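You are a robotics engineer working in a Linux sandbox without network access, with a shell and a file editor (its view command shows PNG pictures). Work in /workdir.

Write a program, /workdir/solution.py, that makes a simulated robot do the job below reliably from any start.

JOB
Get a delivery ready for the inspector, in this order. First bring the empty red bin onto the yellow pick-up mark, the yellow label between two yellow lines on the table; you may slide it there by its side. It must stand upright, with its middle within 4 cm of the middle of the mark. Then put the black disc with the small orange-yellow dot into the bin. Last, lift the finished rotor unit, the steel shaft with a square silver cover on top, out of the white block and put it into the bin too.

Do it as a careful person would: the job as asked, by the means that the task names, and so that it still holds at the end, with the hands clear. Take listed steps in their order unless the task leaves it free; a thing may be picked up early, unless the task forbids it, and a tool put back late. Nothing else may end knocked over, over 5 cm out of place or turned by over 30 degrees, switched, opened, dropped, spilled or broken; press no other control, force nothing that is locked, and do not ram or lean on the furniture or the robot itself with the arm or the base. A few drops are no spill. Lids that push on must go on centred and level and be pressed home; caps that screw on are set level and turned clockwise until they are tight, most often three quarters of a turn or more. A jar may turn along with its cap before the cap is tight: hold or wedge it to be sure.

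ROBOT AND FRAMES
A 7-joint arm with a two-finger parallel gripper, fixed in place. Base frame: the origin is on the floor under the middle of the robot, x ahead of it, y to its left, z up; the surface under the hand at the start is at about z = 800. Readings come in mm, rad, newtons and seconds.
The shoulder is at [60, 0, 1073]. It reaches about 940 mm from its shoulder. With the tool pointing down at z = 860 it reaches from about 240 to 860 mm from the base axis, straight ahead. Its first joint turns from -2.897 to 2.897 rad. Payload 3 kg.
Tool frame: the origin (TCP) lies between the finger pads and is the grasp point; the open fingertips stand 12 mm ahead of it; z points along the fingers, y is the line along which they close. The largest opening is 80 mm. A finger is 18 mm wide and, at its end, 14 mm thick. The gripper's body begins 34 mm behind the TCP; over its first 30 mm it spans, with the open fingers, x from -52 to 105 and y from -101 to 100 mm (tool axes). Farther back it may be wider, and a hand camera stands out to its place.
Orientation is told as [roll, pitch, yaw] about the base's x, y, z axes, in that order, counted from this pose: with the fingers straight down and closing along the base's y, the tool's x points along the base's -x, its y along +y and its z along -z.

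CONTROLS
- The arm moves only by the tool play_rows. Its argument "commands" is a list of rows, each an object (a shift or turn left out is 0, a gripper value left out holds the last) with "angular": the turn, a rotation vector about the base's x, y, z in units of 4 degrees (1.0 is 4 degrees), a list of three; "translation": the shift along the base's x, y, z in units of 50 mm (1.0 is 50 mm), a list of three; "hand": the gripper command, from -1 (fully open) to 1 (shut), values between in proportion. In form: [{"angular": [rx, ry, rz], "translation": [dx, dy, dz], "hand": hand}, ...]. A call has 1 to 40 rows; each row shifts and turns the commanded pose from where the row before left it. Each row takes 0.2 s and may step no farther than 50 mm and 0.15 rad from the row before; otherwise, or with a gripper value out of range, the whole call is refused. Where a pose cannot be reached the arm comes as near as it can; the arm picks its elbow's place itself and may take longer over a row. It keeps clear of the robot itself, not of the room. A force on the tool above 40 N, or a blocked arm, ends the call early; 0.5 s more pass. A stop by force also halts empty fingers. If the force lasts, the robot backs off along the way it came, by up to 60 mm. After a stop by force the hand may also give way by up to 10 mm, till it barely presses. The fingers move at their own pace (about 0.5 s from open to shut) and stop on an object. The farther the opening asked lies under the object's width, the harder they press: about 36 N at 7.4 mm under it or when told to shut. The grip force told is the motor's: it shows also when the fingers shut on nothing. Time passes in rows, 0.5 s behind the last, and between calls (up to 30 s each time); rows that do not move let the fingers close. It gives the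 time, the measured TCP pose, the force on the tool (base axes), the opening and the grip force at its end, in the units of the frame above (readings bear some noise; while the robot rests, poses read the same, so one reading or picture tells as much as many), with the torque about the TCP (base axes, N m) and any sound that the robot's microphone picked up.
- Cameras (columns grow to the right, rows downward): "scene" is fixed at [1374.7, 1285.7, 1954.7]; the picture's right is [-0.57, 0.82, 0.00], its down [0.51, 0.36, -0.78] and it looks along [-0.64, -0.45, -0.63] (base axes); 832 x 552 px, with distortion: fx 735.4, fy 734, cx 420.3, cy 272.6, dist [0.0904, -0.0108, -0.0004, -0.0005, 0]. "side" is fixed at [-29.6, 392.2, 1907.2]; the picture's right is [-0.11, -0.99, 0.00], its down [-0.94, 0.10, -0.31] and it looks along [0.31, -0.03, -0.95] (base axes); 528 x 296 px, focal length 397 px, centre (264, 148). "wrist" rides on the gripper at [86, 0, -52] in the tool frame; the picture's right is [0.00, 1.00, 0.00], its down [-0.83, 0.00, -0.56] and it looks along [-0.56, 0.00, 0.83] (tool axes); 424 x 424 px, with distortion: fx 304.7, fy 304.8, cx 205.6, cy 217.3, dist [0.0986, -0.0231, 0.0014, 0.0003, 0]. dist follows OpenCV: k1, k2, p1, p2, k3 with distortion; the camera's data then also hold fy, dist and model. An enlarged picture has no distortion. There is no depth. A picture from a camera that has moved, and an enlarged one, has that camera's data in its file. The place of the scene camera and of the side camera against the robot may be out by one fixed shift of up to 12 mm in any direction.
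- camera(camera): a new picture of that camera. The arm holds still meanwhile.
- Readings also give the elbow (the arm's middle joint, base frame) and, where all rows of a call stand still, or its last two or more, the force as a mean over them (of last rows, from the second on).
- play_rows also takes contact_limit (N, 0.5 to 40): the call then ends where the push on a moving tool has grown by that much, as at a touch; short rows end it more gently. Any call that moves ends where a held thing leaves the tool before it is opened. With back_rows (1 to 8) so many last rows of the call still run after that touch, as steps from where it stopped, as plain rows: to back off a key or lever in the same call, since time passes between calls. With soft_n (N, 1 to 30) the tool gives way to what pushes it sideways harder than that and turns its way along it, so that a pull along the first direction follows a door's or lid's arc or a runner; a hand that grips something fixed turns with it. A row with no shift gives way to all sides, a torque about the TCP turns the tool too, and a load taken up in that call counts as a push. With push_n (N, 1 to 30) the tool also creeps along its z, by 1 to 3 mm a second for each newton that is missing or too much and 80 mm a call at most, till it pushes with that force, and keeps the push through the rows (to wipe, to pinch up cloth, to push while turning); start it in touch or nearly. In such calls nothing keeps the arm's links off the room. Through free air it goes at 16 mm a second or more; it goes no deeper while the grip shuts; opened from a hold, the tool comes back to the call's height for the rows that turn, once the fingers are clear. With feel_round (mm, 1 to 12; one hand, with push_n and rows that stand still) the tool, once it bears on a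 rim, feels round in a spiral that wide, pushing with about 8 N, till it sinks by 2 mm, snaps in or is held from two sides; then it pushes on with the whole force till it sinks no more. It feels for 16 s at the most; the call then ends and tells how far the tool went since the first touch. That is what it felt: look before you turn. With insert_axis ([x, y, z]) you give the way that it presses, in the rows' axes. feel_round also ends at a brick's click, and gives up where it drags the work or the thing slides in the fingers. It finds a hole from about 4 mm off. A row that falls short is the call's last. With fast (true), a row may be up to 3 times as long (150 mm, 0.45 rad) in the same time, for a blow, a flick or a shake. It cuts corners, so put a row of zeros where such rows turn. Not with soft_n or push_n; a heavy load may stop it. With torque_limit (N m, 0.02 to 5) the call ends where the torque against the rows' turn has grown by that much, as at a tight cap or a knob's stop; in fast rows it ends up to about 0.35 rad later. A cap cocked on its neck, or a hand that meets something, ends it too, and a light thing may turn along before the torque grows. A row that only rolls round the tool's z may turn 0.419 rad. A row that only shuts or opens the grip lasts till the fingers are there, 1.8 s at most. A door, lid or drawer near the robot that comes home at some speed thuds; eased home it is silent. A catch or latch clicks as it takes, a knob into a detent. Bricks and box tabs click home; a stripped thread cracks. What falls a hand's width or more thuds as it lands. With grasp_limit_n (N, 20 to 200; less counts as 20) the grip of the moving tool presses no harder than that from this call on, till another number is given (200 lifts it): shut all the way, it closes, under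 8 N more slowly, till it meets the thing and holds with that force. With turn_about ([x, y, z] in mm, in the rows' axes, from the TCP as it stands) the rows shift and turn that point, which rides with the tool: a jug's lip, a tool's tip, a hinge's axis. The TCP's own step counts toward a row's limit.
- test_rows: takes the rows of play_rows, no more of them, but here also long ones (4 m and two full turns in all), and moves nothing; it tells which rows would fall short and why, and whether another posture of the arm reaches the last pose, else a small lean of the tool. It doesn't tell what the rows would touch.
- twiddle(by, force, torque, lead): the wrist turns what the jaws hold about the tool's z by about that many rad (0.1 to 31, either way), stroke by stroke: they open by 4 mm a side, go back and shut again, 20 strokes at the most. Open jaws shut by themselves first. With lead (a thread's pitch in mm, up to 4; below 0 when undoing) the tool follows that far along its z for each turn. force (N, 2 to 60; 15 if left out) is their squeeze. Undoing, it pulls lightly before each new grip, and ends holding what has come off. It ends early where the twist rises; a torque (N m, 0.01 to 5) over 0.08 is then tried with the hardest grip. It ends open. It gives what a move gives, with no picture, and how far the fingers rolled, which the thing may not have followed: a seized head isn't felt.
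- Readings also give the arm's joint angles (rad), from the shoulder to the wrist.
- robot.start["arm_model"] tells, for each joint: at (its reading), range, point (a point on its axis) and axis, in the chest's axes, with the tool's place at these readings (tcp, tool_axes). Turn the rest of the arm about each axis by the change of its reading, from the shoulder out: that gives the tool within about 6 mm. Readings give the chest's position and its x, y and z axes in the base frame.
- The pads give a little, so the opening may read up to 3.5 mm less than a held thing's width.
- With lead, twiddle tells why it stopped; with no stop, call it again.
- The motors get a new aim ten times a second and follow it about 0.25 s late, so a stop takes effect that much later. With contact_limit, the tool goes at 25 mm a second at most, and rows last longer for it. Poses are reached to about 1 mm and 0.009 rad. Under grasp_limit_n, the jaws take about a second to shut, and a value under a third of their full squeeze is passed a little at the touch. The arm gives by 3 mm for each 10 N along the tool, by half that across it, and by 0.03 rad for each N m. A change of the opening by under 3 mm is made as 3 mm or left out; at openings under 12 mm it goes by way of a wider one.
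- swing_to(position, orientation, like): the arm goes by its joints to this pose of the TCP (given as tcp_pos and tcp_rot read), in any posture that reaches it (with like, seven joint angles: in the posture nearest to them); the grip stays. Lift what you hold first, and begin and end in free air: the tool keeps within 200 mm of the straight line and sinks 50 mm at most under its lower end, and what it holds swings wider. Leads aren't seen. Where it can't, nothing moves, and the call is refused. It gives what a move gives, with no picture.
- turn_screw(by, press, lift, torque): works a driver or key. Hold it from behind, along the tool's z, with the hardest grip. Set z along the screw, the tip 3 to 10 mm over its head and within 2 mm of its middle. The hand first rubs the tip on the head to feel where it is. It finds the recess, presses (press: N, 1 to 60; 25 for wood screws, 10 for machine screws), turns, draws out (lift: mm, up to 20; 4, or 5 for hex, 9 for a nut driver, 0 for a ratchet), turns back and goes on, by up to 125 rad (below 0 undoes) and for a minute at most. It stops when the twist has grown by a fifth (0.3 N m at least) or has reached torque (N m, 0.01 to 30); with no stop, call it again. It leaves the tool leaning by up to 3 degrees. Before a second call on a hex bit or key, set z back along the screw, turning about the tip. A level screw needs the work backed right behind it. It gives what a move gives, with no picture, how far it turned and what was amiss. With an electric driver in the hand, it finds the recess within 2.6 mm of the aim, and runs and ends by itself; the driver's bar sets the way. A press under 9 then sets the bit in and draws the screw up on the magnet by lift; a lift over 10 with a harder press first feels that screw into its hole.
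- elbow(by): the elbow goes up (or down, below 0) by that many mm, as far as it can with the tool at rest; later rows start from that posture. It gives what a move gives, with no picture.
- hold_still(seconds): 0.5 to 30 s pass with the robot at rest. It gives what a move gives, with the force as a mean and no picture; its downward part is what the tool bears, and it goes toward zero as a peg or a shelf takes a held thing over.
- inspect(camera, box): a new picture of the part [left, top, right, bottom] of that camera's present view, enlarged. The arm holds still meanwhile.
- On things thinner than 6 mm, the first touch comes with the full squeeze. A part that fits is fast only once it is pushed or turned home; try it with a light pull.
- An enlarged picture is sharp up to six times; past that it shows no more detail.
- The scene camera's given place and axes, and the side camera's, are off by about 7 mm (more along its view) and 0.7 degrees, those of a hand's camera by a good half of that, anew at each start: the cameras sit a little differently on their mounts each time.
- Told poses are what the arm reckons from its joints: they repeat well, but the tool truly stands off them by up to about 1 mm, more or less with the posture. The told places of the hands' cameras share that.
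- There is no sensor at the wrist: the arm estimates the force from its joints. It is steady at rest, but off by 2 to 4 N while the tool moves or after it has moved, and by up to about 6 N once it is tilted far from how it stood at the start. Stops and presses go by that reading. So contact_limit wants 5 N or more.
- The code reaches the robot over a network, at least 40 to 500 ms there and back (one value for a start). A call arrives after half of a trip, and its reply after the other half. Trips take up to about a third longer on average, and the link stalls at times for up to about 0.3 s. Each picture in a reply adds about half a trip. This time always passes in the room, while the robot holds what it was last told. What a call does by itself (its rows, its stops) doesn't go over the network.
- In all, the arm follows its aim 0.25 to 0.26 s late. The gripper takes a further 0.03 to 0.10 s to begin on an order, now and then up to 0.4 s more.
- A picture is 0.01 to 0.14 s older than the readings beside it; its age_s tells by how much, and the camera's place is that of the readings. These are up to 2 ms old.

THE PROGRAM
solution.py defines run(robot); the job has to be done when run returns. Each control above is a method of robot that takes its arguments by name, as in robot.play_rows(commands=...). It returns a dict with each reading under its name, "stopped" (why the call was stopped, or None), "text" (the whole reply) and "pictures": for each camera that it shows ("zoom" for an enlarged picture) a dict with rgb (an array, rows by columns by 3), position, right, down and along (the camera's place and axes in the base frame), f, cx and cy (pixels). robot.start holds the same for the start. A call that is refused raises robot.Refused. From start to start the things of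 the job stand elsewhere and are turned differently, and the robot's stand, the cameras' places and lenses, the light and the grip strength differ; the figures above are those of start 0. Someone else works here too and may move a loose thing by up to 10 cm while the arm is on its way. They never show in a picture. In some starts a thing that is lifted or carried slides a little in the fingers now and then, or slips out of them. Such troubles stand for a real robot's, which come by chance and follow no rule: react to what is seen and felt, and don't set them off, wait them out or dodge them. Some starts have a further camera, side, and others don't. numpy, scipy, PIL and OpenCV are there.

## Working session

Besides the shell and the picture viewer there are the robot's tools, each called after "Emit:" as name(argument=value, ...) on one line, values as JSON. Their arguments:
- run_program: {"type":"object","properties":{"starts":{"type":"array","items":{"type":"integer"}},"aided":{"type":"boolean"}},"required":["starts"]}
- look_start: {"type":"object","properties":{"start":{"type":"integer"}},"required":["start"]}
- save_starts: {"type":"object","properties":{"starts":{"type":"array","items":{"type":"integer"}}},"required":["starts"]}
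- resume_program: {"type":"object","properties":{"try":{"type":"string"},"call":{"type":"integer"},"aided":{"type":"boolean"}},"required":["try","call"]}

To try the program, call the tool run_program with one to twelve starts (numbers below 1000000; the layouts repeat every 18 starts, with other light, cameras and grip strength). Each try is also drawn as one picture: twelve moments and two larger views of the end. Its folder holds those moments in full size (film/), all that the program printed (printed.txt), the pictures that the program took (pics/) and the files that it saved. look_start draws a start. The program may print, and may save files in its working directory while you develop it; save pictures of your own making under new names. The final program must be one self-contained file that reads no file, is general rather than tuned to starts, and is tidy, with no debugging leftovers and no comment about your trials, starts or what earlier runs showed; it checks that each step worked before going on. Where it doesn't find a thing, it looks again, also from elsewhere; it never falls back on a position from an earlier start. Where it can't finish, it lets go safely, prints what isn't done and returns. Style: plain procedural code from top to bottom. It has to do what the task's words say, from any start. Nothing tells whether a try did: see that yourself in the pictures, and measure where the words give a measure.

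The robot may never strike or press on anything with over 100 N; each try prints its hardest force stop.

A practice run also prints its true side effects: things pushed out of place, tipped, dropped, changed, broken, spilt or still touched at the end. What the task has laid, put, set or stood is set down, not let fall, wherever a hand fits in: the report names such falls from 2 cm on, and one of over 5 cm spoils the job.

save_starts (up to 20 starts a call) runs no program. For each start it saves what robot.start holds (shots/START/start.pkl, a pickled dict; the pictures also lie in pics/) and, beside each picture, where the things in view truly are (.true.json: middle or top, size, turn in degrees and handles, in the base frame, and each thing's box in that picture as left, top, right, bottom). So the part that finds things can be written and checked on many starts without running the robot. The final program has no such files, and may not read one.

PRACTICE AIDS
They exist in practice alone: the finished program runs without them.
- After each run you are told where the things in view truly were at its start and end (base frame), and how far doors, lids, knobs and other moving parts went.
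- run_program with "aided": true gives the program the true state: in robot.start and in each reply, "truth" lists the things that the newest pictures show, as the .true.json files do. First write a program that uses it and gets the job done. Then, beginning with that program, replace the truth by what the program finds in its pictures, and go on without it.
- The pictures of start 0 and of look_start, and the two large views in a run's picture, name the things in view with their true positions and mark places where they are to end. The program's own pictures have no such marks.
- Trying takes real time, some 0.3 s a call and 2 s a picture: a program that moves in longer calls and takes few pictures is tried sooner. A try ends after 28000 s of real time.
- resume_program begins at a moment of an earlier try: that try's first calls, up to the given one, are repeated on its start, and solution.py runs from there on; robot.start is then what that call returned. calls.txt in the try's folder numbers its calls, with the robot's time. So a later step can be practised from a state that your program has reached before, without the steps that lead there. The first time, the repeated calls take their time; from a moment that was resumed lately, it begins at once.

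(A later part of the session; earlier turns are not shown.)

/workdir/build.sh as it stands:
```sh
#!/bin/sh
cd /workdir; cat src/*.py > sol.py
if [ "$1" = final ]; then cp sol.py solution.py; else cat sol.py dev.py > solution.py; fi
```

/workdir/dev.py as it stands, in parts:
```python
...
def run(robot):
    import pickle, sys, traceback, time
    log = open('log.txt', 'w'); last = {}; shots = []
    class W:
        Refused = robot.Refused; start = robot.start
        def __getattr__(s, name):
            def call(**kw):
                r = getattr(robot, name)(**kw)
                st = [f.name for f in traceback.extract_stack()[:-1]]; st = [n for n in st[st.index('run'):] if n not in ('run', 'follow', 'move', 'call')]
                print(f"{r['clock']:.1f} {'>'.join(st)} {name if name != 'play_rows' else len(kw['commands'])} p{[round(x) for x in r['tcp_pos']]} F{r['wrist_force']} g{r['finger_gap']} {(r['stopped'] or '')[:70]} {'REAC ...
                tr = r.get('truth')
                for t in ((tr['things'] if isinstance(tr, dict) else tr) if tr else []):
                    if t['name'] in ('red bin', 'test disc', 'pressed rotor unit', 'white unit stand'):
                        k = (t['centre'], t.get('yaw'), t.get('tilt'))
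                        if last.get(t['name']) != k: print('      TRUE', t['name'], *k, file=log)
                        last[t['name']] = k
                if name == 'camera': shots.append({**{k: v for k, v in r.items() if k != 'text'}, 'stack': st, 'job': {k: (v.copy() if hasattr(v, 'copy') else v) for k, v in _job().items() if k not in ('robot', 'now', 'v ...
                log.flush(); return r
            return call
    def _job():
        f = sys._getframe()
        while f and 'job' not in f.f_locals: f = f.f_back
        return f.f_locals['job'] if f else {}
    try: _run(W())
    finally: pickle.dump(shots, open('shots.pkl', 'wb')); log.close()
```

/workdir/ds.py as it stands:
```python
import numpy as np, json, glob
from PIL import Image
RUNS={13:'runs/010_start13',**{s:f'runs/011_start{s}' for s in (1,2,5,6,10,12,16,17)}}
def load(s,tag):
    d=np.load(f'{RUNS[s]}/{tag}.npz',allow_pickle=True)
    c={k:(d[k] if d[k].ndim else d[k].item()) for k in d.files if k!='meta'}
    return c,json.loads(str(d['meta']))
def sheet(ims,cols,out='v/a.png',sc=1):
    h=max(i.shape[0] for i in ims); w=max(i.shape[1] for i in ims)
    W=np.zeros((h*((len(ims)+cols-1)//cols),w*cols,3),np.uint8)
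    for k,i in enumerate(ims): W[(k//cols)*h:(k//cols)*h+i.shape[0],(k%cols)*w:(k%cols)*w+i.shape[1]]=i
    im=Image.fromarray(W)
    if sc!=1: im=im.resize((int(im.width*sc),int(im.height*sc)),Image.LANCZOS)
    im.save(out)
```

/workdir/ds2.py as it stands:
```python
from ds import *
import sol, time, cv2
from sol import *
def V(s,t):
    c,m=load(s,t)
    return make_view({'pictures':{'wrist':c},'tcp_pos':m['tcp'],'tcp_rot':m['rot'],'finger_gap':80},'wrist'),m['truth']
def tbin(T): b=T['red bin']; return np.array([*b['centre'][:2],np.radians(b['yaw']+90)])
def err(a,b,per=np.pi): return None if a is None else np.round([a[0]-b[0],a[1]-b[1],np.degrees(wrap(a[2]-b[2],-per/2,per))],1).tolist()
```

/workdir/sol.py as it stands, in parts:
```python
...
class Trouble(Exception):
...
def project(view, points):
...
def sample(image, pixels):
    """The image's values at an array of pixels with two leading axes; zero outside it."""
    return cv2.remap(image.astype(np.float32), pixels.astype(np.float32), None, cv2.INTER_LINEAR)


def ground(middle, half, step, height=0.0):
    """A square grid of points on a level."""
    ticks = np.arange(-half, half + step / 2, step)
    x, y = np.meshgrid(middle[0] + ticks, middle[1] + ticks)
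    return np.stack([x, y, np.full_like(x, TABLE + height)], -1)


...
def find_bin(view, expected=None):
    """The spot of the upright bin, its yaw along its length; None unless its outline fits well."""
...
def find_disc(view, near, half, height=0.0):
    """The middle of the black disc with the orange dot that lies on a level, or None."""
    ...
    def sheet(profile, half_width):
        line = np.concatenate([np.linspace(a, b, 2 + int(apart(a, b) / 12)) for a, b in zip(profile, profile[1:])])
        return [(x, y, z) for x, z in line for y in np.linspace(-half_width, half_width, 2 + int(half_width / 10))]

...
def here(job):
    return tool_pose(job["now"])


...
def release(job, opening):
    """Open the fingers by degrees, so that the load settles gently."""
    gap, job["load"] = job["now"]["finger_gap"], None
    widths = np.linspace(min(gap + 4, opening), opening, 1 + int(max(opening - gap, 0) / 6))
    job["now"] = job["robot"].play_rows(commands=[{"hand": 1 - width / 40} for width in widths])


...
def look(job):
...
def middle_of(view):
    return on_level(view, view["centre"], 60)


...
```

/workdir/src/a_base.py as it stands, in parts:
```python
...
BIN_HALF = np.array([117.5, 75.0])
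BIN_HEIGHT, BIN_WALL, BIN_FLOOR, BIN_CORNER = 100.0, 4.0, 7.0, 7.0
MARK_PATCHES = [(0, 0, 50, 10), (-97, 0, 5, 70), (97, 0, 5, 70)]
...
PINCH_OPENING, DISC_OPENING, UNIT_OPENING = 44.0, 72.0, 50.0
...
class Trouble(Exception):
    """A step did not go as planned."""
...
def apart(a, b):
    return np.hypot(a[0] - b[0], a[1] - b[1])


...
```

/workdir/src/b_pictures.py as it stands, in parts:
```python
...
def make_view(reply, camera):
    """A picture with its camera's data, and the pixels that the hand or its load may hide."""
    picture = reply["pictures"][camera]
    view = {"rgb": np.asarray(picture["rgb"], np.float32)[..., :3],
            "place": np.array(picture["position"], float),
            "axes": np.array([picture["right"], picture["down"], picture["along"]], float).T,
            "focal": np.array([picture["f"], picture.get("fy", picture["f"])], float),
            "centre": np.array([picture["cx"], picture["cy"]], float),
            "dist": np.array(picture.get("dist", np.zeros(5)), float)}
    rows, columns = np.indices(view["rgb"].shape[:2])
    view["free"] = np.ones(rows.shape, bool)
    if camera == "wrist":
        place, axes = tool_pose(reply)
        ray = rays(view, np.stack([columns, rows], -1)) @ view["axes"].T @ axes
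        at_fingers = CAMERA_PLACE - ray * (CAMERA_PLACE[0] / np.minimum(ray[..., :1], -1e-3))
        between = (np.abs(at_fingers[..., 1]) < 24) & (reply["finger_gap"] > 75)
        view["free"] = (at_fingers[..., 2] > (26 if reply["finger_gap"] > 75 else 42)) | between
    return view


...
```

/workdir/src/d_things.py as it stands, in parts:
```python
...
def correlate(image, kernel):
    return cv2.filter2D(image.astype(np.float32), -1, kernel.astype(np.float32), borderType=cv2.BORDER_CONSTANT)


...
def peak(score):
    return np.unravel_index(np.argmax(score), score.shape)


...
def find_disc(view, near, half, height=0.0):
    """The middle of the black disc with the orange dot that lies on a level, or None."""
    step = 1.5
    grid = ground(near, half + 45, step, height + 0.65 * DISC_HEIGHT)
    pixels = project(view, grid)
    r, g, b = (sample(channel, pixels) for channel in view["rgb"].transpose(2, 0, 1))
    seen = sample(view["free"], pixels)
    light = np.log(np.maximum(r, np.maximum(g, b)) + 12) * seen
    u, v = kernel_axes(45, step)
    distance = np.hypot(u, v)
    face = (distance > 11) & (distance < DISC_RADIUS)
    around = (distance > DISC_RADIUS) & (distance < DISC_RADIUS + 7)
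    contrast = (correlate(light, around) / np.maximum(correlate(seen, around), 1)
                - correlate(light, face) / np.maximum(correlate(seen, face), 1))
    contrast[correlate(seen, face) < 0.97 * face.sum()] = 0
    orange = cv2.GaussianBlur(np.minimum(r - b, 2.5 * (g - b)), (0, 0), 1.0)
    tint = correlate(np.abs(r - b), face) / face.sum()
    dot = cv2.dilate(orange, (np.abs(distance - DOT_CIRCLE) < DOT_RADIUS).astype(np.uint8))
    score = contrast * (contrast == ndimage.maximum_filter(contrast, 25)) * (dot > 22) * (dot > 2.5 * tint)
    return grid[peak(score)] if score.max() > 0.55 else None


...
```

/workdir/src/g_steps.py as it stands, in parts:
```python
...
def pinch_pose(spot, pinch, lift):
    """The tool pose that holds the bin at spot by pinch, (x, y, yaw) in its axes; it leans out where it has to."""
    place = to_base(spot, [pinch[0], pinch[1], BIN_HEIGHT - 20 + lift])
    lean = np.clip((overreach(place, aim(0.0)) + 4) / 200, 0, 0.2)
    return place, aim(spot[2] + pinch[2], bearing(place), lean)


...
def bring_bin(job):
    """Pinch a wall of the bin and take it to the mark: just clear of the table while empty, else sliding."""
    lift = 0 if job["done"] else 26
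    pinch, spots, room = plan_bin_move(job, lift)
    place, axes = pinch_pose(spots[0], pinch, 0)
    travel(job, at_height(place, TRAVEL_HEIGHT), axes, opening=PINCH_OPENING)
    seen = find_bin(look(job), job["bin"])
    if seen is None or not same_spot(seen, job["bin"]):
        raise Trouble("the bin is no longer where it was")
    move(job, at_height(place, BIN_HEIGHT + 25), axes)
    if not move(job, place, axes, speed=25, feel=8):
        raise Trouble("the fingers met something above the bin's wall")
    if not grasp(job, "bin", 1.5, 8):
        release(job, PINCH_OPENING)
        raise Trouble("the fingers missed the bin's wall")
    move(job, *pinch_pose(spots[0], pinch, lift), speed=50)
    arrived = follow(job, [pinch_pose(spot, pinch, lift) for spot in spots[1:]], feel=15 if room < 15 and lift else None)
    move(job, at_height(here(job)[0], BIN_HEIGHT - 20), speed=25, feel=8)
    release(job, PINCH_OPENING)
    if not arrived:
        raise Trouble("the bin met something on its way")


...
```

Emit:
run_program(starts=[0,2,5], aided=true)

```text
start 0: the program crashed; ended at 4 s after 2 calls; force stops 0; side effects: none; picture: runs/012_start0/film.png
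truly, at the start (base frame, mm): red bin middle [327.0, 630.0, 850.0], turned -42.0 degrees; yellow pick-up mark top [546.0, 603.0, 800.0], turned -45.0 degrees; test disc middle [211.0, 284.0, 806.0], turned 129.0 degrees; pressed rotor unit middle [110.0, 635.0, 886.0], turned -45.0 degrees; arbor press ram middle [643.0, 361.0, 1123.0], slid to 0.0 (shut 0.0, open 39.0); arbor press lever middle [680.0, 333.0, 1228.0], turned to -0.0 degrees (shut 0.0, open 90.0); bench scale middle [427.0, 224.0, 809.0], turned -45.0 degrees; back cover of the pressed unit middle [110.0, 635.0, 949.0], turned to 0.0 degrees (shut 0.0, open 360.0); bench scale tare button middle [405.0, 124.0, 819.0], slid to -0.0 (shut 0.0, open 2.0)
truly, at the end (base frame, mm): red bin middle [327.0, 630.0, 850.0], turned -42.0 degrees; yellow pick-up mark top [546.0, 603.0, 800.0], turned -45.0 degrees; test disc middle [211.0, 284.0, 806.0], turned 129.0 degrees; pressed rotor unit middle [110.0, 635.0, 886.0], turned -45.0 degrees; back cover of the pressed unit middle [110.0, 635.0, 949.0], turned to 0.0 degrees (shut 0.0, open 360.0)
truly, parts that move: arbor press ram slides from 0 (shut) to 39 (open) mm: 0 at the start, 0 to 0 on the way, 0 at the end; arbor press lever turns from 0 (shut) to 90 (open) degrees: -0 at the start, -0 to -0 on the way, -0 at the end; back cover of the pressed unit turns from 0 (shut) to 360 (open) degrees: 0 at the start, 0 to 0 on the way, 0 at the end; bench scale tare button slides from 0 (shut) to 2 (open) mm: -0 at the start, -0 to -0 on the way, -0 at the end
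Traceback (most recent call last):
  File "solution.py", line 902, in run
    try: _run(W())
         ~~~~^^^^^
  File "solution.py", line 856, in run
    survey(job)
    ~~~~~~^^^^^
  File "solution.py", line 595, in survey
    job["views"] = [look_from(job, angle, 380, 500, 0.0, 0.52)]
                    ~~~~~~~~~^^^^^^^^^^^^^^^^^^^^^^^^^^^^^^^^^
  File "solution.py", line 539, in look_from
    return look(job)
  File "solution.py", line 521, in look
    reply = job["robot"].camera(camera="wrist")
  File "solution.py", line 888, in call
    print(f"{r['clock']:.1f} {'>'.join(st)} {name if name != 'play_rows' else len(kw['commands'])} p{[round(x) for x in r['tcp_pos']]} F{r['wrist_force']} g{r['finger_gap']} {(r['stopped'] or '')[:70]} {'REACH' if 'out of reach' in r['text'] else ''} {' '.join(l for l in r['text'].splitlines() if 'ound' in l and 'round' not in l)[:80]}", file=log)
             ~^^^^^^^^^
KeyError: 'clock'

start 2: the program crashed; ended at 3 s after 2 calls; force stops 0; side effects: none; picture: runs/012_start2/film.png
truly, at the start (base frame, mm): red bin middle [306.0, 552.0, 850.0], turned -120.0 degrees; yellow pick-up mark top [616.0, 603.0, 800.0], turned -45.0 degrees; test disc middle [25.0, 611.0, 806.0], turned 136.0 degrees; pressed rotor unit middle [143.0, 673.0, 886.0], turned -45.0 degrees; back cover of the pressed unit middle [143.0, 673.0, 949.0], turned to 0.0 degrees (shut 0.0, open 360.0); white unit stand middle [143.0, 673.0, 834.0], turned -45.0 degrees; press power switch middle [159.0, 796.0, 844.0], turned to 90.0 degrees (shut 0.0, open 90.0)
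truly, at the end (base frame, mm): red bin middle [306.0, 552.0, 850.0], turned -120.0 degrees; yellow pick-up mark top [616.0, 603.0, 800.0], turned -45.0 degrees; test disc middle [25.0, 611.0, 806.0], turned 136.0 degrees; pressed rotor unit middle [143.0, 673.0, 886.0], turned -45.0 degrees; back cover of the pressed unit middle [143.0, 673.0, 949.0], turned to 0.0 degrees (shut 0.0, open 360.0)
truly, parts that move: back cover of the pressed unit turns from 0 (shut) to 360 (open) degrees: 0 at the start, 0 to 0 on the way, 0 at the end; press power switch turns from 0 (shut) to 90 (open) degrees: 90 at the start, 90 to 90 on the way, 90 at the end
Traceback (most recent call last):
  File "solution.py", line 902, in run
    try: _run(W())
         ~~~~^^^^^
  File "solution.py", line 856, in run
    survey(job)
    ~~~~~~^^^^^
  File "solution.py", line 595, in survey
    job["views"] = [look_from(job, angle, 380, 500, 0.0, 0.52)]
                    ~~~~~~~~~^^^^^^^^^^^^^^^^^^^^^^^^^^^^^^^^^
  File "solution.py", line 539, in look_from
    return look(job)
  File "solution.py", line 521, in look
    reply = job["robot"].camera(camera="wrist")
  File "solution.py", line 888, in call
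    print(f"{r['clock']:.1f} {'>'.join(st)} {name if name != 'play_rows' else len(kw['commands'])} p{[round(x) for x in r['tcp_pos']]} F{r['wrist_force']} g{r['finger_gap']} {(r['stopped'] or '')[:70]} {'REACH' if 'out of reach' in r['text'] else ''} {' '.join(l for l in r['text'].splitlines() if 'ound' in l and 'round' not in l)[:80]}", file=log)
             ~^^^^^^^^^
KeyError: 'clock'

start 5: the program crashed; ended at 3 s after 2 calls; force stops 0; side effects: none; picture: runs/012_start5/film.png
truly, at the start (base frame, mm): red bin middle [475.0, 412.0, 850.0], turned 11.0 degrees; yellow pick-up mark top [617.0, 602.0, 800.0], turned -45.0 degrees; test disc middle [187.0, 491.0, 806.0], turned 134.0 degrees; pressed rotor unit middle [268.0, 548.0, 886.0], turned -45.0 degrees; bench scale tare button middle [563.0, 37.0, 819.0], slid to -0.0 (shut 0.0, open 2.0); bench scale middle [585.0, 136.0, 809.0], turned -45.0 degrees; arbor press ram middle [714.0, 361.0, 1123.0], slid to 0.0 (shut 0.0, open 39.0); gauge measure button middle [646.0, -16.0, 842.0], slid to -0.0 (shut 0.0, open 4.0); arbor press lever middle [751.0, 333.0, 1228.0], turned to -0.0 degrees (shut 0.0, open 90.0); gauge probe middle [738.0, -31.0, 955.0], slid to -0.0 (shut 0.0, open 60.0)
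truly, at the end (base frame, mm): red bin middle [475.0, 412.0, 850.0], turned 11.0 degrees; yellow pick-up mark top [617.0, 602.0, 800.0], turned -45.0 degrees; test disc middle [187.0, 491.0, 806.0], turned 134.0 degrees; pressed rotor unit middle [268.0, 548.0, 886.0], turned -45.0 degrees; arbor press ram middle [714.0, 361.0, 1123.0], slid to 0.0 (shut 0.0, open 39.0); arbor press lever middle [751.0, 333.0, 1228.0], turned to -0.0 degrees (shut 0.0, open 90.0); back cover of the pressed unit middle [268.0, 548.0, 949.0], turned to 0.0 degrees (shut 0.0, open 360.0)
truly, parts that move: bench scale tare button slides from 0 (shut) to 2 (open) mm: -0 at the start, -0 to -0 on the way, -0 at the end; arbor press ram slides from 0 (shut) to 39 (open) mm: 0 at the start, 0 to 0 on the way, 0 at the end; gauge measure button slides from 0 (shut) to 4 (open) mm: -0 at the start, -0 to -0 on the way, -0 at the end; arbor press lever turns from 0 (shut) to 90 (open) degrees: -0 at the start, -0 to -0 on the way, -0 at the end; gauge probe slides from 0 (shut) to 60 (open) mm: -0 at the start, -0 to -0 on the way, -0 at the end; back cover of the pressed unit turns from 0 (shut) to 360 (open) degrees: 0 at the start, 0 to 0 on the way, 0 at the end
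Traceback (most recent call last):
  File "solution.py", line 902, in run
    try: _run(W())
         ~~~~^^^^^
  File "solution.py", line 856, in run
    survey(job)
    ~~~~~~^^^^^
  File "solution.py", line 595, in survey
    job["views"] = [look_from(job, angle, 380, 500, 0.0, 0.52)]
                    ~~~~~~~~~^^^^^^^^^^^^^^^^^^^^^^^^^^^^^^^^^
  File "solution.py", line 539, in look_from
    return look(job)
  File "solution.py", line 521, in look
    reply = job["robot"].camera(camera="wrist")
  File "solution.py", line 888, in call
    print(f"{r['clock']:.1f} {'>'.join(st)} {name if name != 'play_rows' else len(kw['commands'])} p{[round(x) for x in r['tcp_pos']]} F{r['wrist_force']} g{r['finger_gap']} {(r['stopped'] or '')[:70]} {'REACH' if 'out of reach' in r['text'] else ''} {' '.join(l for l in r['text'].splitlines() if 'ound' in l and 'round' not in l)[:80]}", file=log)
             ~^^^^^^^^^
KeyError: 'clock'
```

```bash
cd /workdir && sed -i 's|    reply = job\["robot"\].camera(camera="wrist")|    reply = dict(job["now"], pictures=job["robot"].camera(camera="wrist")["pictures"])|' src/f_look.py && python - <<'EOF'
s=open('dev.py').read()
s=s.replace("                r = getattr(robot, name)(**kw)\n","                r0 = getattr(robot, name)(**kw); state.update({'stopped': None, **r0}); r = dict(state)\n").replace("log.flush(); return r\n","log.flush(); return r0\n").replace("shots = []","shots = []; state = dict(robot.start)").replace("tr = r.get('truth')","tr = r0.get('truth')")
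s=s.replace("    finally:","    except Exception: print(traceback.format_exc()[-900:])\n    finally:")
open('dev.py','w').write(s)
EOF
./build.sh
```

```text
(no output)
```

Emit:
run_program(starts=[0], aided=true)

```text
start 0: the program ran to its end; ended at 679 s after 256 calls; force stops 0; side effects: none; picture: runs/013_start0/film.png
truly, at the start (base frame, mm): red bin middle [327.0, 630.0, 850.0], turned -42.0 degrees; yellow pick-up mark top [546.0, 603.0, 800.0], turned -45.0 degrees; test disc middle [211.0, 284.0, 806.0], turned 129.0 degrees; pressed rotor unit middle [110.0, 635.0, 886.0], turned -45.0 degrees; arbor press ram middle [643.0, 361.0, 1123.0], slid to 0.0 (shut 0.0, open 39.0); arbor press lever middle [680.0, 333.0, 1228.0], turned to -0.0 degrees (shut 0.0, open 90.0); bench scale middle [427.0, 224.0, 809.0], turned -45.0 degrees; back cover of the pressed unit middle [110.0, 635.0, 949.0], turned to 0.0 degrees (shut 0.0, open 360.0); bench scale tare button middle [405.0, 124.0, 819.0], slid to -0.0 (shut 0.0, open 2.0)
truly, at the end (base frame, mm): red bin middle [548.0, 604.0, 850.0], turned -45.0 degrees; yellow pick-up mark top [546.0, 603.0, 800.0], turned -45.0 degrees; test disc middle [530.0, 628.0, 810.0], turned 49.0 degrees; pressed rotor unit middle [110.0, 635.0, 886.0], turned -45.0 degrees; gauge probe middle [668.0, -31.0, 955.0], slid to -0.0 (shut 0.0, open 60.0); arbor press lever middle [680.0, 333.0, 1228.0], turned to -0.0 degrees (shut 0.0, open 90.0); gauge measure button middle [575.0, -16.0, 842.0], slid to -0.0 (shut 0.0, open 4.0); arbor press ram middle [643.0, 361.0, 1123.0], slid to 0.0 (shut 0.0, open 39.0)
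truly, parts that move: arbor press ram slides from 0 (shut) to 39 (open) mm: 0 at the start, 0 to 0 on the way, 0 at the end; arbor press lever turns from 0 (shut) to 90 (open) degrees: -0 at the start, -0 to -0 on the way, -0 at the end; back cover of the pressed unit turns from 0 (shut) to 360 (open) degrees: 0 at the start, 0 to 0 on the way, 0 at the end; bench scale tare button slides from 0 (shut) to 2 (open) mm: -0 at the start, -0 to -0 on the way, -0 at the end; red emergency stop slides from 0 (shut) to 8 (open) mm: 0 at the start, 0 to 0 on the way, 0 at the end; press power switch turns from 0 (shut) to 90 (open) degrees: 90 at the start, 90 to 90 on the way, 90 at the end; counter reset button slides from 0 (shut) to 4 (open) mm: -0 at the start, -0 to -0 on the way, -0 at the end; press button slides from 0 (shut) to 4 (open) mm: -0 at the start, -0 to -0 on the way, -0 at the end
the fingers missed the bin's wall
the disc is nowhere to be seen
the disc is nowhere to be seen
the disc is nowhere to be seen
the disc is nowhere to be seen
the disc is nowhere to be seen
the disc is nowhere to be seen
the disc is nowhere to be seen
```

```bash
cd /workdir && head -70 runs/013_start0/log.txt | cut -c1-170; cat > sh.py <<'EOF'
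import pickle,sys,glob
from ds2 import *
def shots(run): return pickle.load(open(glob.glob(f'runs/{run}*')[0]+'/shots.pkl','rb'))
def SV(r):
    job=dict(r['job'],now=r,robot=type('R',(),{'camera':staticmethod(lambda camera:r)})); return look(job)
if __name__=='__main__':
    S=shots(sys.argv[1]); idx=[int(a) for a in sys.argv[2:]] or range(min(len(S),15)); ims=[]
    for i in idx:
        im=np.array(S[i]['pictures']['wrist']['rgb']).copy(); f=SV(S[i])['free']; im[f&~ndimage.binary_erosion(f)]=(255,0,255)
        cv2.putText(im,f"{i} {S[i]['clock']:.0f}s {S[i]['stack'][0]}",(5,418),0,0.6,(0,255,0),2); ims.append(im)
    sheet(ims,min(5,len(ims)),sc=0.8 if len(ims)>4 else 1)
EOF
python sh.py 013_start0 0 1 2 3 4 5 6 7 8 9 10 11 12 13 14
```

```text
3.0 survey>look_from>travel 11 p[215, 435, 1242] F[-0.1, 0.6, -0.9] g79.9   
      TRUE red bin [327.0, 630.0, 850.0] -42.0 0
      TRUE test disc [211.0, 284.0, 806.0] 129.0 0
      TRUE pressed rotor unit [110.0, 635.0, 886.0] -45.0 0
3.0 survey>look_from>look camera p[215, 435, 1242] F[-0.1, 0.6, -0.9] g79.9   
5.4 survey>look_at_bin>look_from>travel 3 p[271, 506, 1176] F[-0.2, 0.0, -0.1] g79.9   
      TRUE white unit stand [110.0, 635.0, 834.0] -45.0 0
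5.4 survey>look_at_bin>look_from>look camera p[271, 506, 1176] F[-0.2, 0.0, -0.1] g79.9   
12.8 survey>look_from>travel 29 p[271, 506, 1228] F[0.6, 0.1, 0.7] g79.9   
12.8 survey>look_from>look camera p[271, 506, 1228] F[0.6, 0.1, 0.7] g79.9   
20.7 bring_bin>travel 20 p[250, 544, 1016] F[1.0, 0.2, 0.7] g43.9   
20.7 bring_bin>look camera p[250, 544, 1016] F[1.0, 0.2, 0.7] g43.9   
23.1 bring_bin 3 p[250, 544, 925] F[-1.0, 0.1, 0.3] g43.9   
      TRUE red bin [291.0, 586.0, 850.0] -42.0 0
26.0 bring_bin 10 p[250, 544, 880] F[0.5, 0.5, 0.3] g43.9   
      TRUE red bin [271.0, 563.0, 850.0] -42.0 0
27.4 bring_bin>grasp 1 p[250, 544, 880] F[0.5, 0.6, 0.3] g0.0   
30.2 bring_bin>release 8 p[250, 544, 880] F[0.5, 0.6, 0.2] g43.9   
31.9 check_bin>look_at_bin>look_from>travel>rise 4 p[250, 544, 924] F[-0.2, 0.2, -0.5] g43.9   
33.5 check_bin>look_at_bin>look_from>travel>rise 3 p[250, 544, 1015] F[0.3, 0.9, -1.2] g43.9   
36.5 check_bin>look_at_bin>look_from>travel 10 p[279, 515, 1176] F[-1.1, 0.6, 0.5] g79.9   
36.5 check_bin>look_at_bin>look_from>look camera p[279, 515, 1176] F[-1.1, 0.6, 0.5] g79.9   
40.5 bring_bin>travel 10 p[193, 476, 1015] F[0.1, 0.1, -0.6] g43.9   
40.5 bring_bin>look camera p[193, 476, 1015] F[0.1, 0.1, -0.6] g43.9   
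42.9 bring_bin 3 p[193, 477, 926] F[0.1, 0.5, 0.2] g43.9   
45.8 bring_bin 10 p[194, 477, 879] F[0.3, 0.2, 0.4] g43.9   
47.2 bring_bin>grasp 1 p[193, 477, 879] F[-0.3, 0.6, 0.0] g4.0   
      TRUE red bin [271.0, 562.0, 850.0] -42.0 0
48.8 bring_bin 3 p[193, 475, 906] F[-0.3, 0.4, -4.7] g4.0   
      TRUE red bin [271.0, 560.0, 876.0] -42.0 0
52.5 bring_bin 14 p[466, 521, 906] F[-0.7, 1.1, -3.9] g4.0   
      TRUE red bin [547.0, 603.0, 877.0] -45.0 0
54.7 bring_bin 6 p[467, 521, 880] F[0.2, -0.3, -2.9] g4.0   
      TRUE red bin [548.0, 604.0, 850.0] -45.0 0
57.5 bring_bin>release 7 p[467, 522, 880] F[0.4, 0.2, -0.7] g43.9   
59.2 check_bin>look_at_bin>look_from>travel>rise 4 p[467, 522, 924] F[0.1, 0.1, -0.6] g43.9   
60.8 check_bin>look_at_bin>look_from>travel>rise 3 p[467, 521, 1015] F[0.2, 1.1, -0.1] g43.9   
63.8 check_bin>look_at_bin>look_from>travel 10 p[227, 445, 1176] F[-0.1, 0.9, -0.6] g79.9   
63.8 check_bin>look_at_bin>look_from>look camera p[227, 445, 1176] F[-0.1, 0.9, -0.6] g79.9   
67.0 put_disc>travel 6 p[213, 283, 1015] F[0.4, 0.3, 0.0] g79.9   
67.0 put_disc>look camera p[213, 283, 1015] F[0.4, 0.3, 0.0] g79.9   
69.0 put_disc 1 p[210, 284, 1015] F[-0.2, 1.0, -0.5] g79.9   
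70.7 put_disc 4 p[211, 284, 874] F[0.5, 0.4, -0.3] g79.9   
74.3 put_disc 13 p[210, 285, 814] F[-0.5, -0.5, -0.1] g79.9   
76.2 put_disc>grasp 1 p[210, 285, 814] F[-0.3, 0.1, 0.6] g59.4   
      TRUE test disc [210.0, 285.0, 806.0] 129.0 0
79.2 put_disc>travel>rise 10 p[211, 284, 925] F[1.0, 0.5, -3.1] g59.4   
      TRUE test disc [210.0, 284.0, 917.0] 129.0 0
80.7 put_disc>travel>rise 3 p[210, 284, 1015] F[-0.3, 0.4, -2.2] g59.4   
      TRUE test disc [210.0, 284.0, 1007.0] 129.0 0
84.2 put_disc>travel 12 p[455, 672, 1015] F[0.2, 0.2, -2.2] g59.4   
      TRUE test disc [455.0, 672.0, 1007.0] 54.0 0
84.2 put_disc>look camera p[455, 672, 1015] F[0.2, 0.2, -2.2] g59.4   
      TRUE test disc [454.0, 672.0, 1008.0] 54.0 0
86.7 put_disc 3 p[466, 690, 930] F[0.8, 0.5, -1.8] g59.4   
      TRUE test disc [465.0, 691.0, 922.0] 54.0 0
88.5 put_disc 4 p[530, 627, 930] F[-0.8, 0.4, -1.6] g58.7   
      TRUE test disc [529.0, 628.0, 922.0] 49.0 0
93.4 put_disc>set_down 20 p[530, 627, 833] F[-0.5, -0.6, -0.6] g58.7   
      TRUE test disc [530.0, 628.0, 825.0] 49.0 0
96.0 put_disc>set_down 8 p[531, 627, 818] F[-1.1, -0.3, 0.6] g58.7   
      TRUE test disc [530.0, 628.0, 810.0] 49.0 0
97.8 put_disc>set_down>release 3 p[530, 627, 816] F[-0.5, 0.2, 1.1] g71.6   
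100.7 check_bin>look_at_bin>look_from>travel>rise 10 p[530, 628, 925] F[0.5, 0.2, -2.0] g71.6   
102.3 check_bin>look_at_bin>look_from>travel>rise 3 p[527, 624, 1015] F[0.0, 0.2, -1.1] g71.6   
106.1 check_bin>look_at_bin>look_from>travel 14 p[470, 506, 1176] F[0.8, 1.2, -1.1] g79.9   
106.1 check_bin>look_at_bin>look_from>look camera p[470, 506, 1176] F[0.8, 1.2, -1.1] g79.9   
112.3 put_disc>search>look_from>travel 22 p[58, 502, 1229] F[0.8, 0.5, 0.5] g79.9   
112.3 put_disc>search>look_from>look camera p[58, 502, 1229] F[0.8, 0.5, 0.5] g79.9   
117.5 put_disc>search>look_from>travel 17 p[94, 433, 1244] F[0.2, 0.5, -1.4] g79.9   
```

View /workdir/v/a.png

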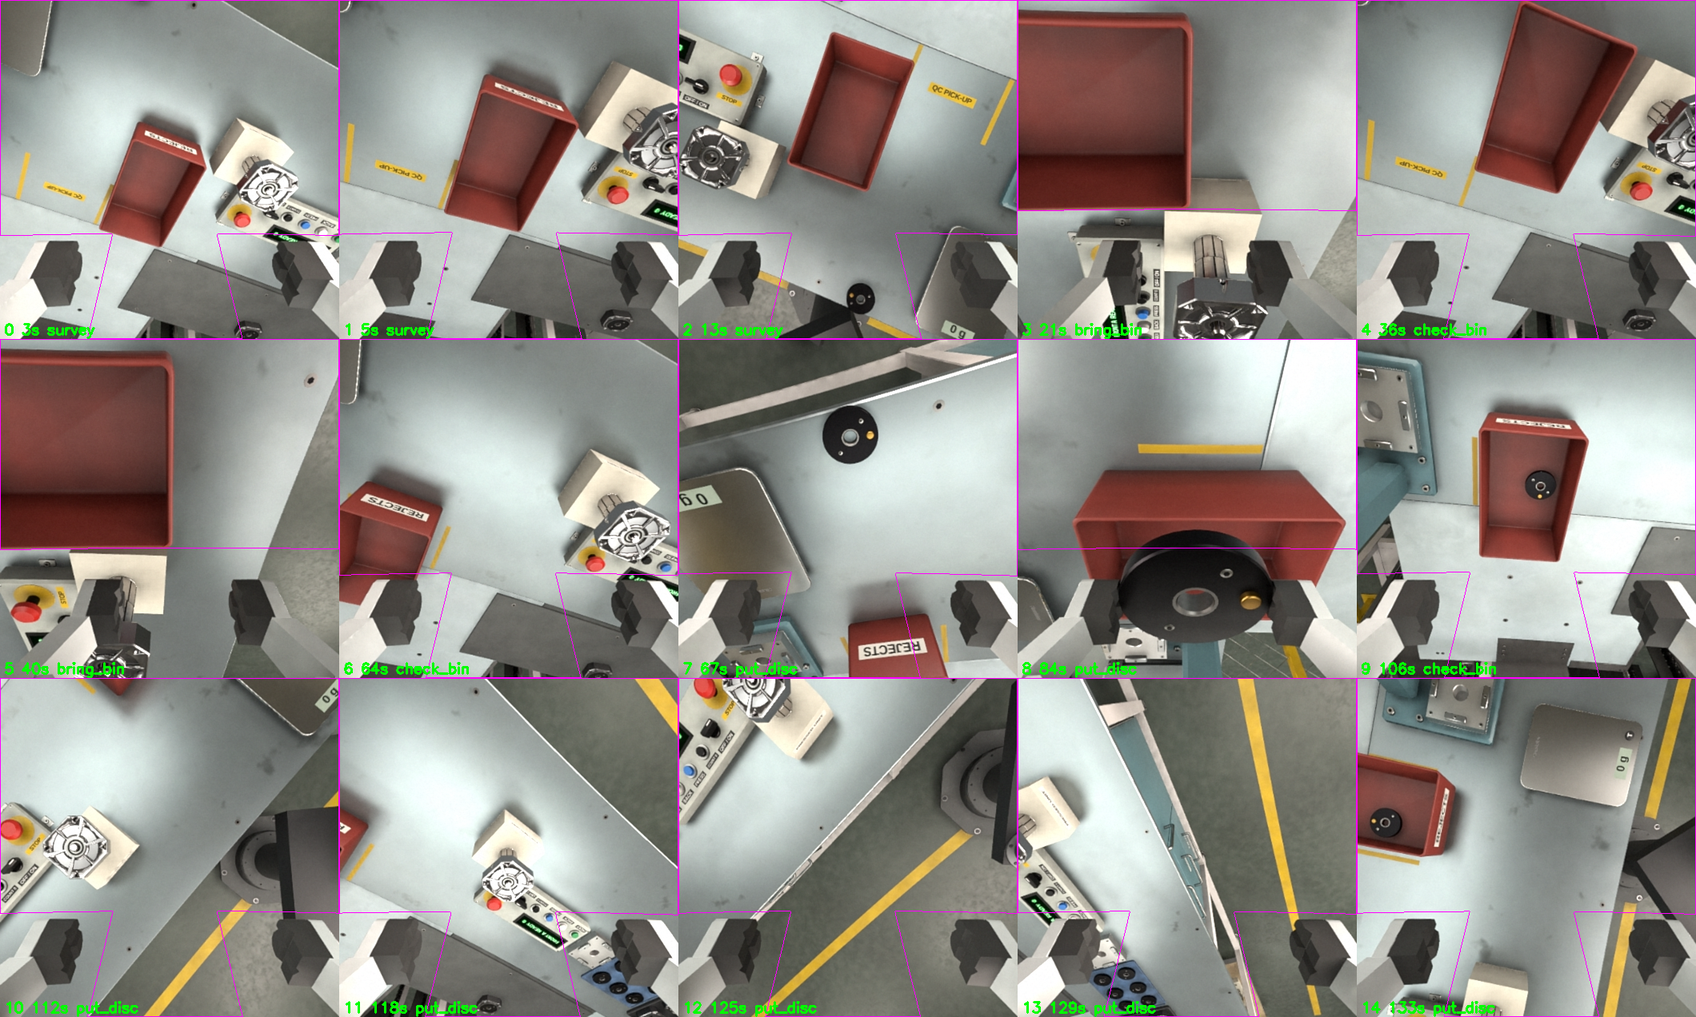

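```bash
cd /workdir && cat > t6.py <<'EOF'
from sh import *
S=shots('013_start0')
for i in (9,14):
    v=SV(S[i]); print(find_disc(v,[530,628],120,4),find_disc(v,[530,628],120,7))
    g=ground([530,628],45,3,10); im=sample(v['rgb'],project(v,g)).round().astype(int)
    print(im[15,::2].T)
v=SV(S[9]); print(find_bin(v,S[9]['job']['bin']), S[10]['job']['bin'], S[10]['job']['done'])
EOF
python t6.py
```

```text
None None
[[ 89  82  69  40  42  44  73  69  69 129  44  45  44 117 130 137]
 [ 58  55  46  36  40  44  71  56  51 124  42  45  41  77  79  82]
 [ 54  51  43  37  41  44  69  51  49 119  43  46  42  73  73  75]]
None None
[[ 78  70  56  25  40  41  42  71  57  89  36  38  38  94 118 126]
 [ 52  47  39  21  39  40  40  63  44  83  35  37  36  64  72  74]
 [ 48  42  36  21  40  40  40  59  41  78  35  38  38  58  66  67]]
[548.50933315 602.53046834   0.78839461] [548.50933315 602.53046834   0.78839461] set()
```

```bash
cd /workdir && python - <<'EOF'
s=open('src/d_things.py').read()
s=s.replace('''    score = contrast * (contrast == ndimage.maximum_filter(contrast, 25)) * (dot > 22) * (dot > 2.5 * tint)
    return grid[peak(score)] if score.max() > 0.55 else None
''','''    dark = correlate(light, face) / face.sum() < np.log(0.55 * np.median(view["rgb"].max(2)) + 12)
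    score = contrast * (contrast == ndimage.maximum_filter(contrast, 25)) * dark * (dot > np.maximum(25, 4.5 * tint))
    DEBUG.update(disc=(score.max(), dot[peak(score)], tint[peak(score)]))
    return grid[peak(score)] if score.max() > 0.3 else None
''')+"DEBUG = {}\n"
open('src/d_things.py','w').write(s)
s=open('src/a_base.py').read()
s=s.replace("100.0, 4.0, 7.0, 7.0","100.0, 4.0, 4.0, 7.0")
open('src/a_base.py','w').write(s)
s=open('src/b_pictures.py').read()
s=s.replace('> 75 else 42','> 75 else 56')
open('src/b_pictures.py','w').write(s)
s=open('src/g_steps.py').read()
s=s.replace('''    release(job, PINCH_OPENING)
    if not arrived:
        raise Trouble("the bin met something on its way")
''','''    release(job, PINCH_OPENING)
    job["bin"] = min(spots, key=lambda spot: apart(pinch_pose(spot, pinch, 0)[0], here(job)[0]))
    if not arrived:
        raise Trouble("the bin met something on its way")
''')
open('src/g_steps.py','w').write(s)
EOF
./build.sh
cat > t6.py <<'EOF'
from sh import *
import sys
for run in sys.argv[1:]:
  S=shots(run); d=None; o=''
  for i,r in enumerate(S[:24]):
    tr=r['truth']; T={t['name']:t for t in (tr['things'] if isinstance(tr,dict) else tr)}
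    d=T.get('test disc',{}).get('centre',d); v=SV(r)
    f=find_disc(v,middle_of(v),400)
    o+=f"{i}:{None if f is None else (f[:2]-d[:2]).round()}{np.round(sol.DEBUG['disc'],2).tolist() if sol.DEBUG['disc'][0]>0 else ''} "
  print(run,o)
EOF
python t6.py 013_start0 | sed 's/0000[0-9]*//g;s/9999[0-9]*//g'
```

```text
013_start0 0:None 1:None 2:[10.  8.][1.08, 85.12, 4.85] 3:None 4:None 5:None 6:None 7:[-1. -0.][1.2, 135.06, 4.28] 8:None 9:[ 1. -1.][0.43, 101.99, 6.2] 10:None[0.2, 56.05, 8.66] 11:None 12:None 13:None 14:[1. 1.][0.42, 80.59, 5.64] 15:None 16:None 17:None 18:None 19:None[0.27, 96.08, 10.93] 20:None 21:None 22:None 23:None 
```

Emit:
run_program(starts=[0,5], aided=true)

```text
start 0: the program ran to its end; ended at 172 s after 70 calls; force stops 0; side effects: none; picture: runs/014_start0/film.png
truly, at the start (base frame, mm): red bin middle [327.0, 630.0, 850.0], turned -42.0 degrees; yellow pick-up mark top [546.0, 603.0, 800.0], turned -45.0 degrees; test disc middle [211.0, 284.0, 806.0], turned 129.0 degrees; pressed rotor unit middle [110.0, 635.0, 886.0], turned -45.0 degrees; arbor press ram middle [643.0, 361.0, 1123.0], slid to 0.0 (shut 0.0, open 39.0); arbor press lever middle [680.0, 333.0, 1228.0], turned to -0.0 degrees (shut 0.0, open 90.0); bench scale middle [427.0, 224.0, 809.0], turned -45.0 degrees; back cover of the pressed unit middle [110.0, 635.0, 949.0], turned to 0.0 degrees (shut 0.0, open 360.0); bench scale tare button middle [405.0, 124.0, 819.0], slid to -0.0 (shut 0.0, open 2.0)
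truly, at the end (base frame, mm): red bin middle [548.0, 603.0, 850.0], turned -45.0 degrees; yellow pick-up mark top [546.0, 603.0, 800.0], turned -45.0 degrees; test disc middle [533.0, 630.0, 810.0], turned 56.0 degrees; pressed rotor unit middle [561.0, 585.0, 831.0], turned 54.0 degrees; arbor press ram middle [643.0, 361.0, 1123.0], slid to 0.0 (shut 0.0, open 39.0); arbor press lever middle [680.0, 333.0, 1228.0], turned to -0.0 degrees (shut 0.0, open 90.0); back cover of the pressed unit middle [518.0, 541.0, 846.0], turned to 1.3 degrees (shut 0.0, open 360.0)
truly, parts that move: arbor press ram slides from 0 (shut) to 39 (open) mm: 0 at the start, 0 to 0 on the way, 0 at the end; arbor press lever turns from 0 (shut) to 90 (open) degrees: -0 at the start, -0 to -0 on the way, -0 at the end; back cover of the pressed unit turns from 0 (shut) to 360 (open) degrees: 0 at the start, 0 to 1.3 on the way, 1.3 at the end; bench scale tare button slides from 0 (shut) to 2 (open) mm: -0 at the start, -0 to -0 on the way, -0 at the end; red emergency stop slides from 0 (shut) to 8 (open) mm: 0 at the start, 0 to 0 on the way, 0 at the end; press power switch turns from 0 (shut) to 90 (open) degrees: 90 at the start, 90 to 90 on the way, 90 at the end; counter reset button slides from 0 (shut) to 4 (open) mm: -0 at the start, -0 to -0 on the way, -0 at the end; press button slides from 0 (shut) to 4 (open) mm: -0 at the start, -0 to -0 on the way, -0 at the end
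the fingers missed the disc
Done.

start 5: the program ran to its end; ended at 164 s after 72 calls; force stops 1, the hardest at 40 N; side effects: pressed unit was dropped, not set down; pressed rotor unit was let fall 7 cm into its place; picture: runs/014_start5/film.png
truly, at the start (base frame, mm): red bin middle [475.0, 412.0, 850.0], turned 11.0 degrees; yellow pick-up mark top [617.0, 602.0, 800.0], turned -45.0 degrees; test disc middle [187.0, 491.0, 806.0], turned 134.0 degrees; pressed rotor unit middle [268.0, 548.0, 886.0], turned -45.0 degrees; bench scale tare button middle [563.0, 37.0, 819.0], slid to -0.0 (shut 0.0, open 2.0); bench scale middle [585.0, 136.0, 809.0], turned -45.0 degrees; arbor press ram middle [714.0, 361.0, 1123.0], slid to 0.0 (shut 0.0, open 39.0); gauge measure button middle [646.0, -16.0, 842.0], slid to -0.0 (shut 0.0, open 4.0); arbor press lever middle [751.0, 333.0, 1228.0], turned to -0.0 degrees (shut 0.0, open 90.0); gauge probe middle [738.0, -31.0, 955.0], slid to -0.0 (shut 0.0, open 60.0)
truly, at the end (base frame, mm): red bin middle [611.0, 586.0, 850.0], turned -44.0 degrees; yellow pick-up mark top [617.0, 602.0, 800.0], turned -45.0 degrees; test disc middle [580.0, 608.0, 810.0], turned 46.0 degrees; pressed rotor unit middle [463.0, 621.0, 880.0], turned 26.0 degrees; arbor press ram middle [714.0, 361.0, 1123.0], slid to 0.0 (shut 0.0, open 39.0); arbor press lever middle [751.0, 333.0, 1228.0], turned to -0.0 degrees (shut 0.0, open 90.0); back cover of the pressed unit middle [452.0, 619.0, 818.0], turned to 153.8 degrees (shut 0.0, open 360.0); white unit stand middle [268.0, 547.0, 834.0], turned -45.0 degrees
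truly, parts that move: bench scale tare button slides from 0 (shut) to 2 (open) mm: -0 at the start, -0 to -0 on the way, -0 at the end; arbor press ram slides from 0 (shut) to 39 (open) mm: 0 at the start, 0 to 0 on the way, 0 at the end; gauge measure button slides from 0 (shut) to 4 (open) mm: -0 at the start, -0 to -0 on the way, -0 at the end; arbor press lever turns from 0 (shut) to 90 (open) degrees: -0 at the start, -0 to -0 on the way, -0 at the end; gauge probe slides from 0 (shut) to 60 (open) mm: -0 at the start, -0 to -0 on the way, -0 at the end; back cover of the pressed unit turns from 0 (shut) to 360 (open) degrees: 0 at the start, 0 to 182.3 on the way, 153.8 at the end; balancer lid turns from 0 (shut) to 95 (open) degrees: -0 at the start, -0 to -0 on the way, -0 at the end; red emergency stop slides from 0 (shut) to 8 (open) mm: 0 at the start, 0 to 0 on the way, 0 at the end
the fingers met something above the bin's wall
the disc slipped out of the fingers
the unit slipped out of the fingers
Traceback (most recent call last):
  File "solution.py", line 906, in run
    try: _run(W())
         ~~~~^^^^^
  File "solution.py", line 870, in run
    put_unit(job)
    ~~~~~~~~^^^^^
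  File "solution.py", line 832, in put_unit
    lift_unit_from_block(job)
    ~~~~~~~~~~~~~~~~~~~~^^^^^
  File "solution.py", line 812, in lift_unit_from_block
    travel(job, at_height(job["cover"], 290) - 50 * forward, upright, opening=UNIT_OPENING)
                ~~~~~~~~~^^^^^^^^^^^^^^^^^^^
  File "solution.py", line 489, in at_height
    return np.array([place[0], place[1], TABLE + height])
                     ~~~~~^^^
TypeError: 'NoneType' object is not subscriptable
```

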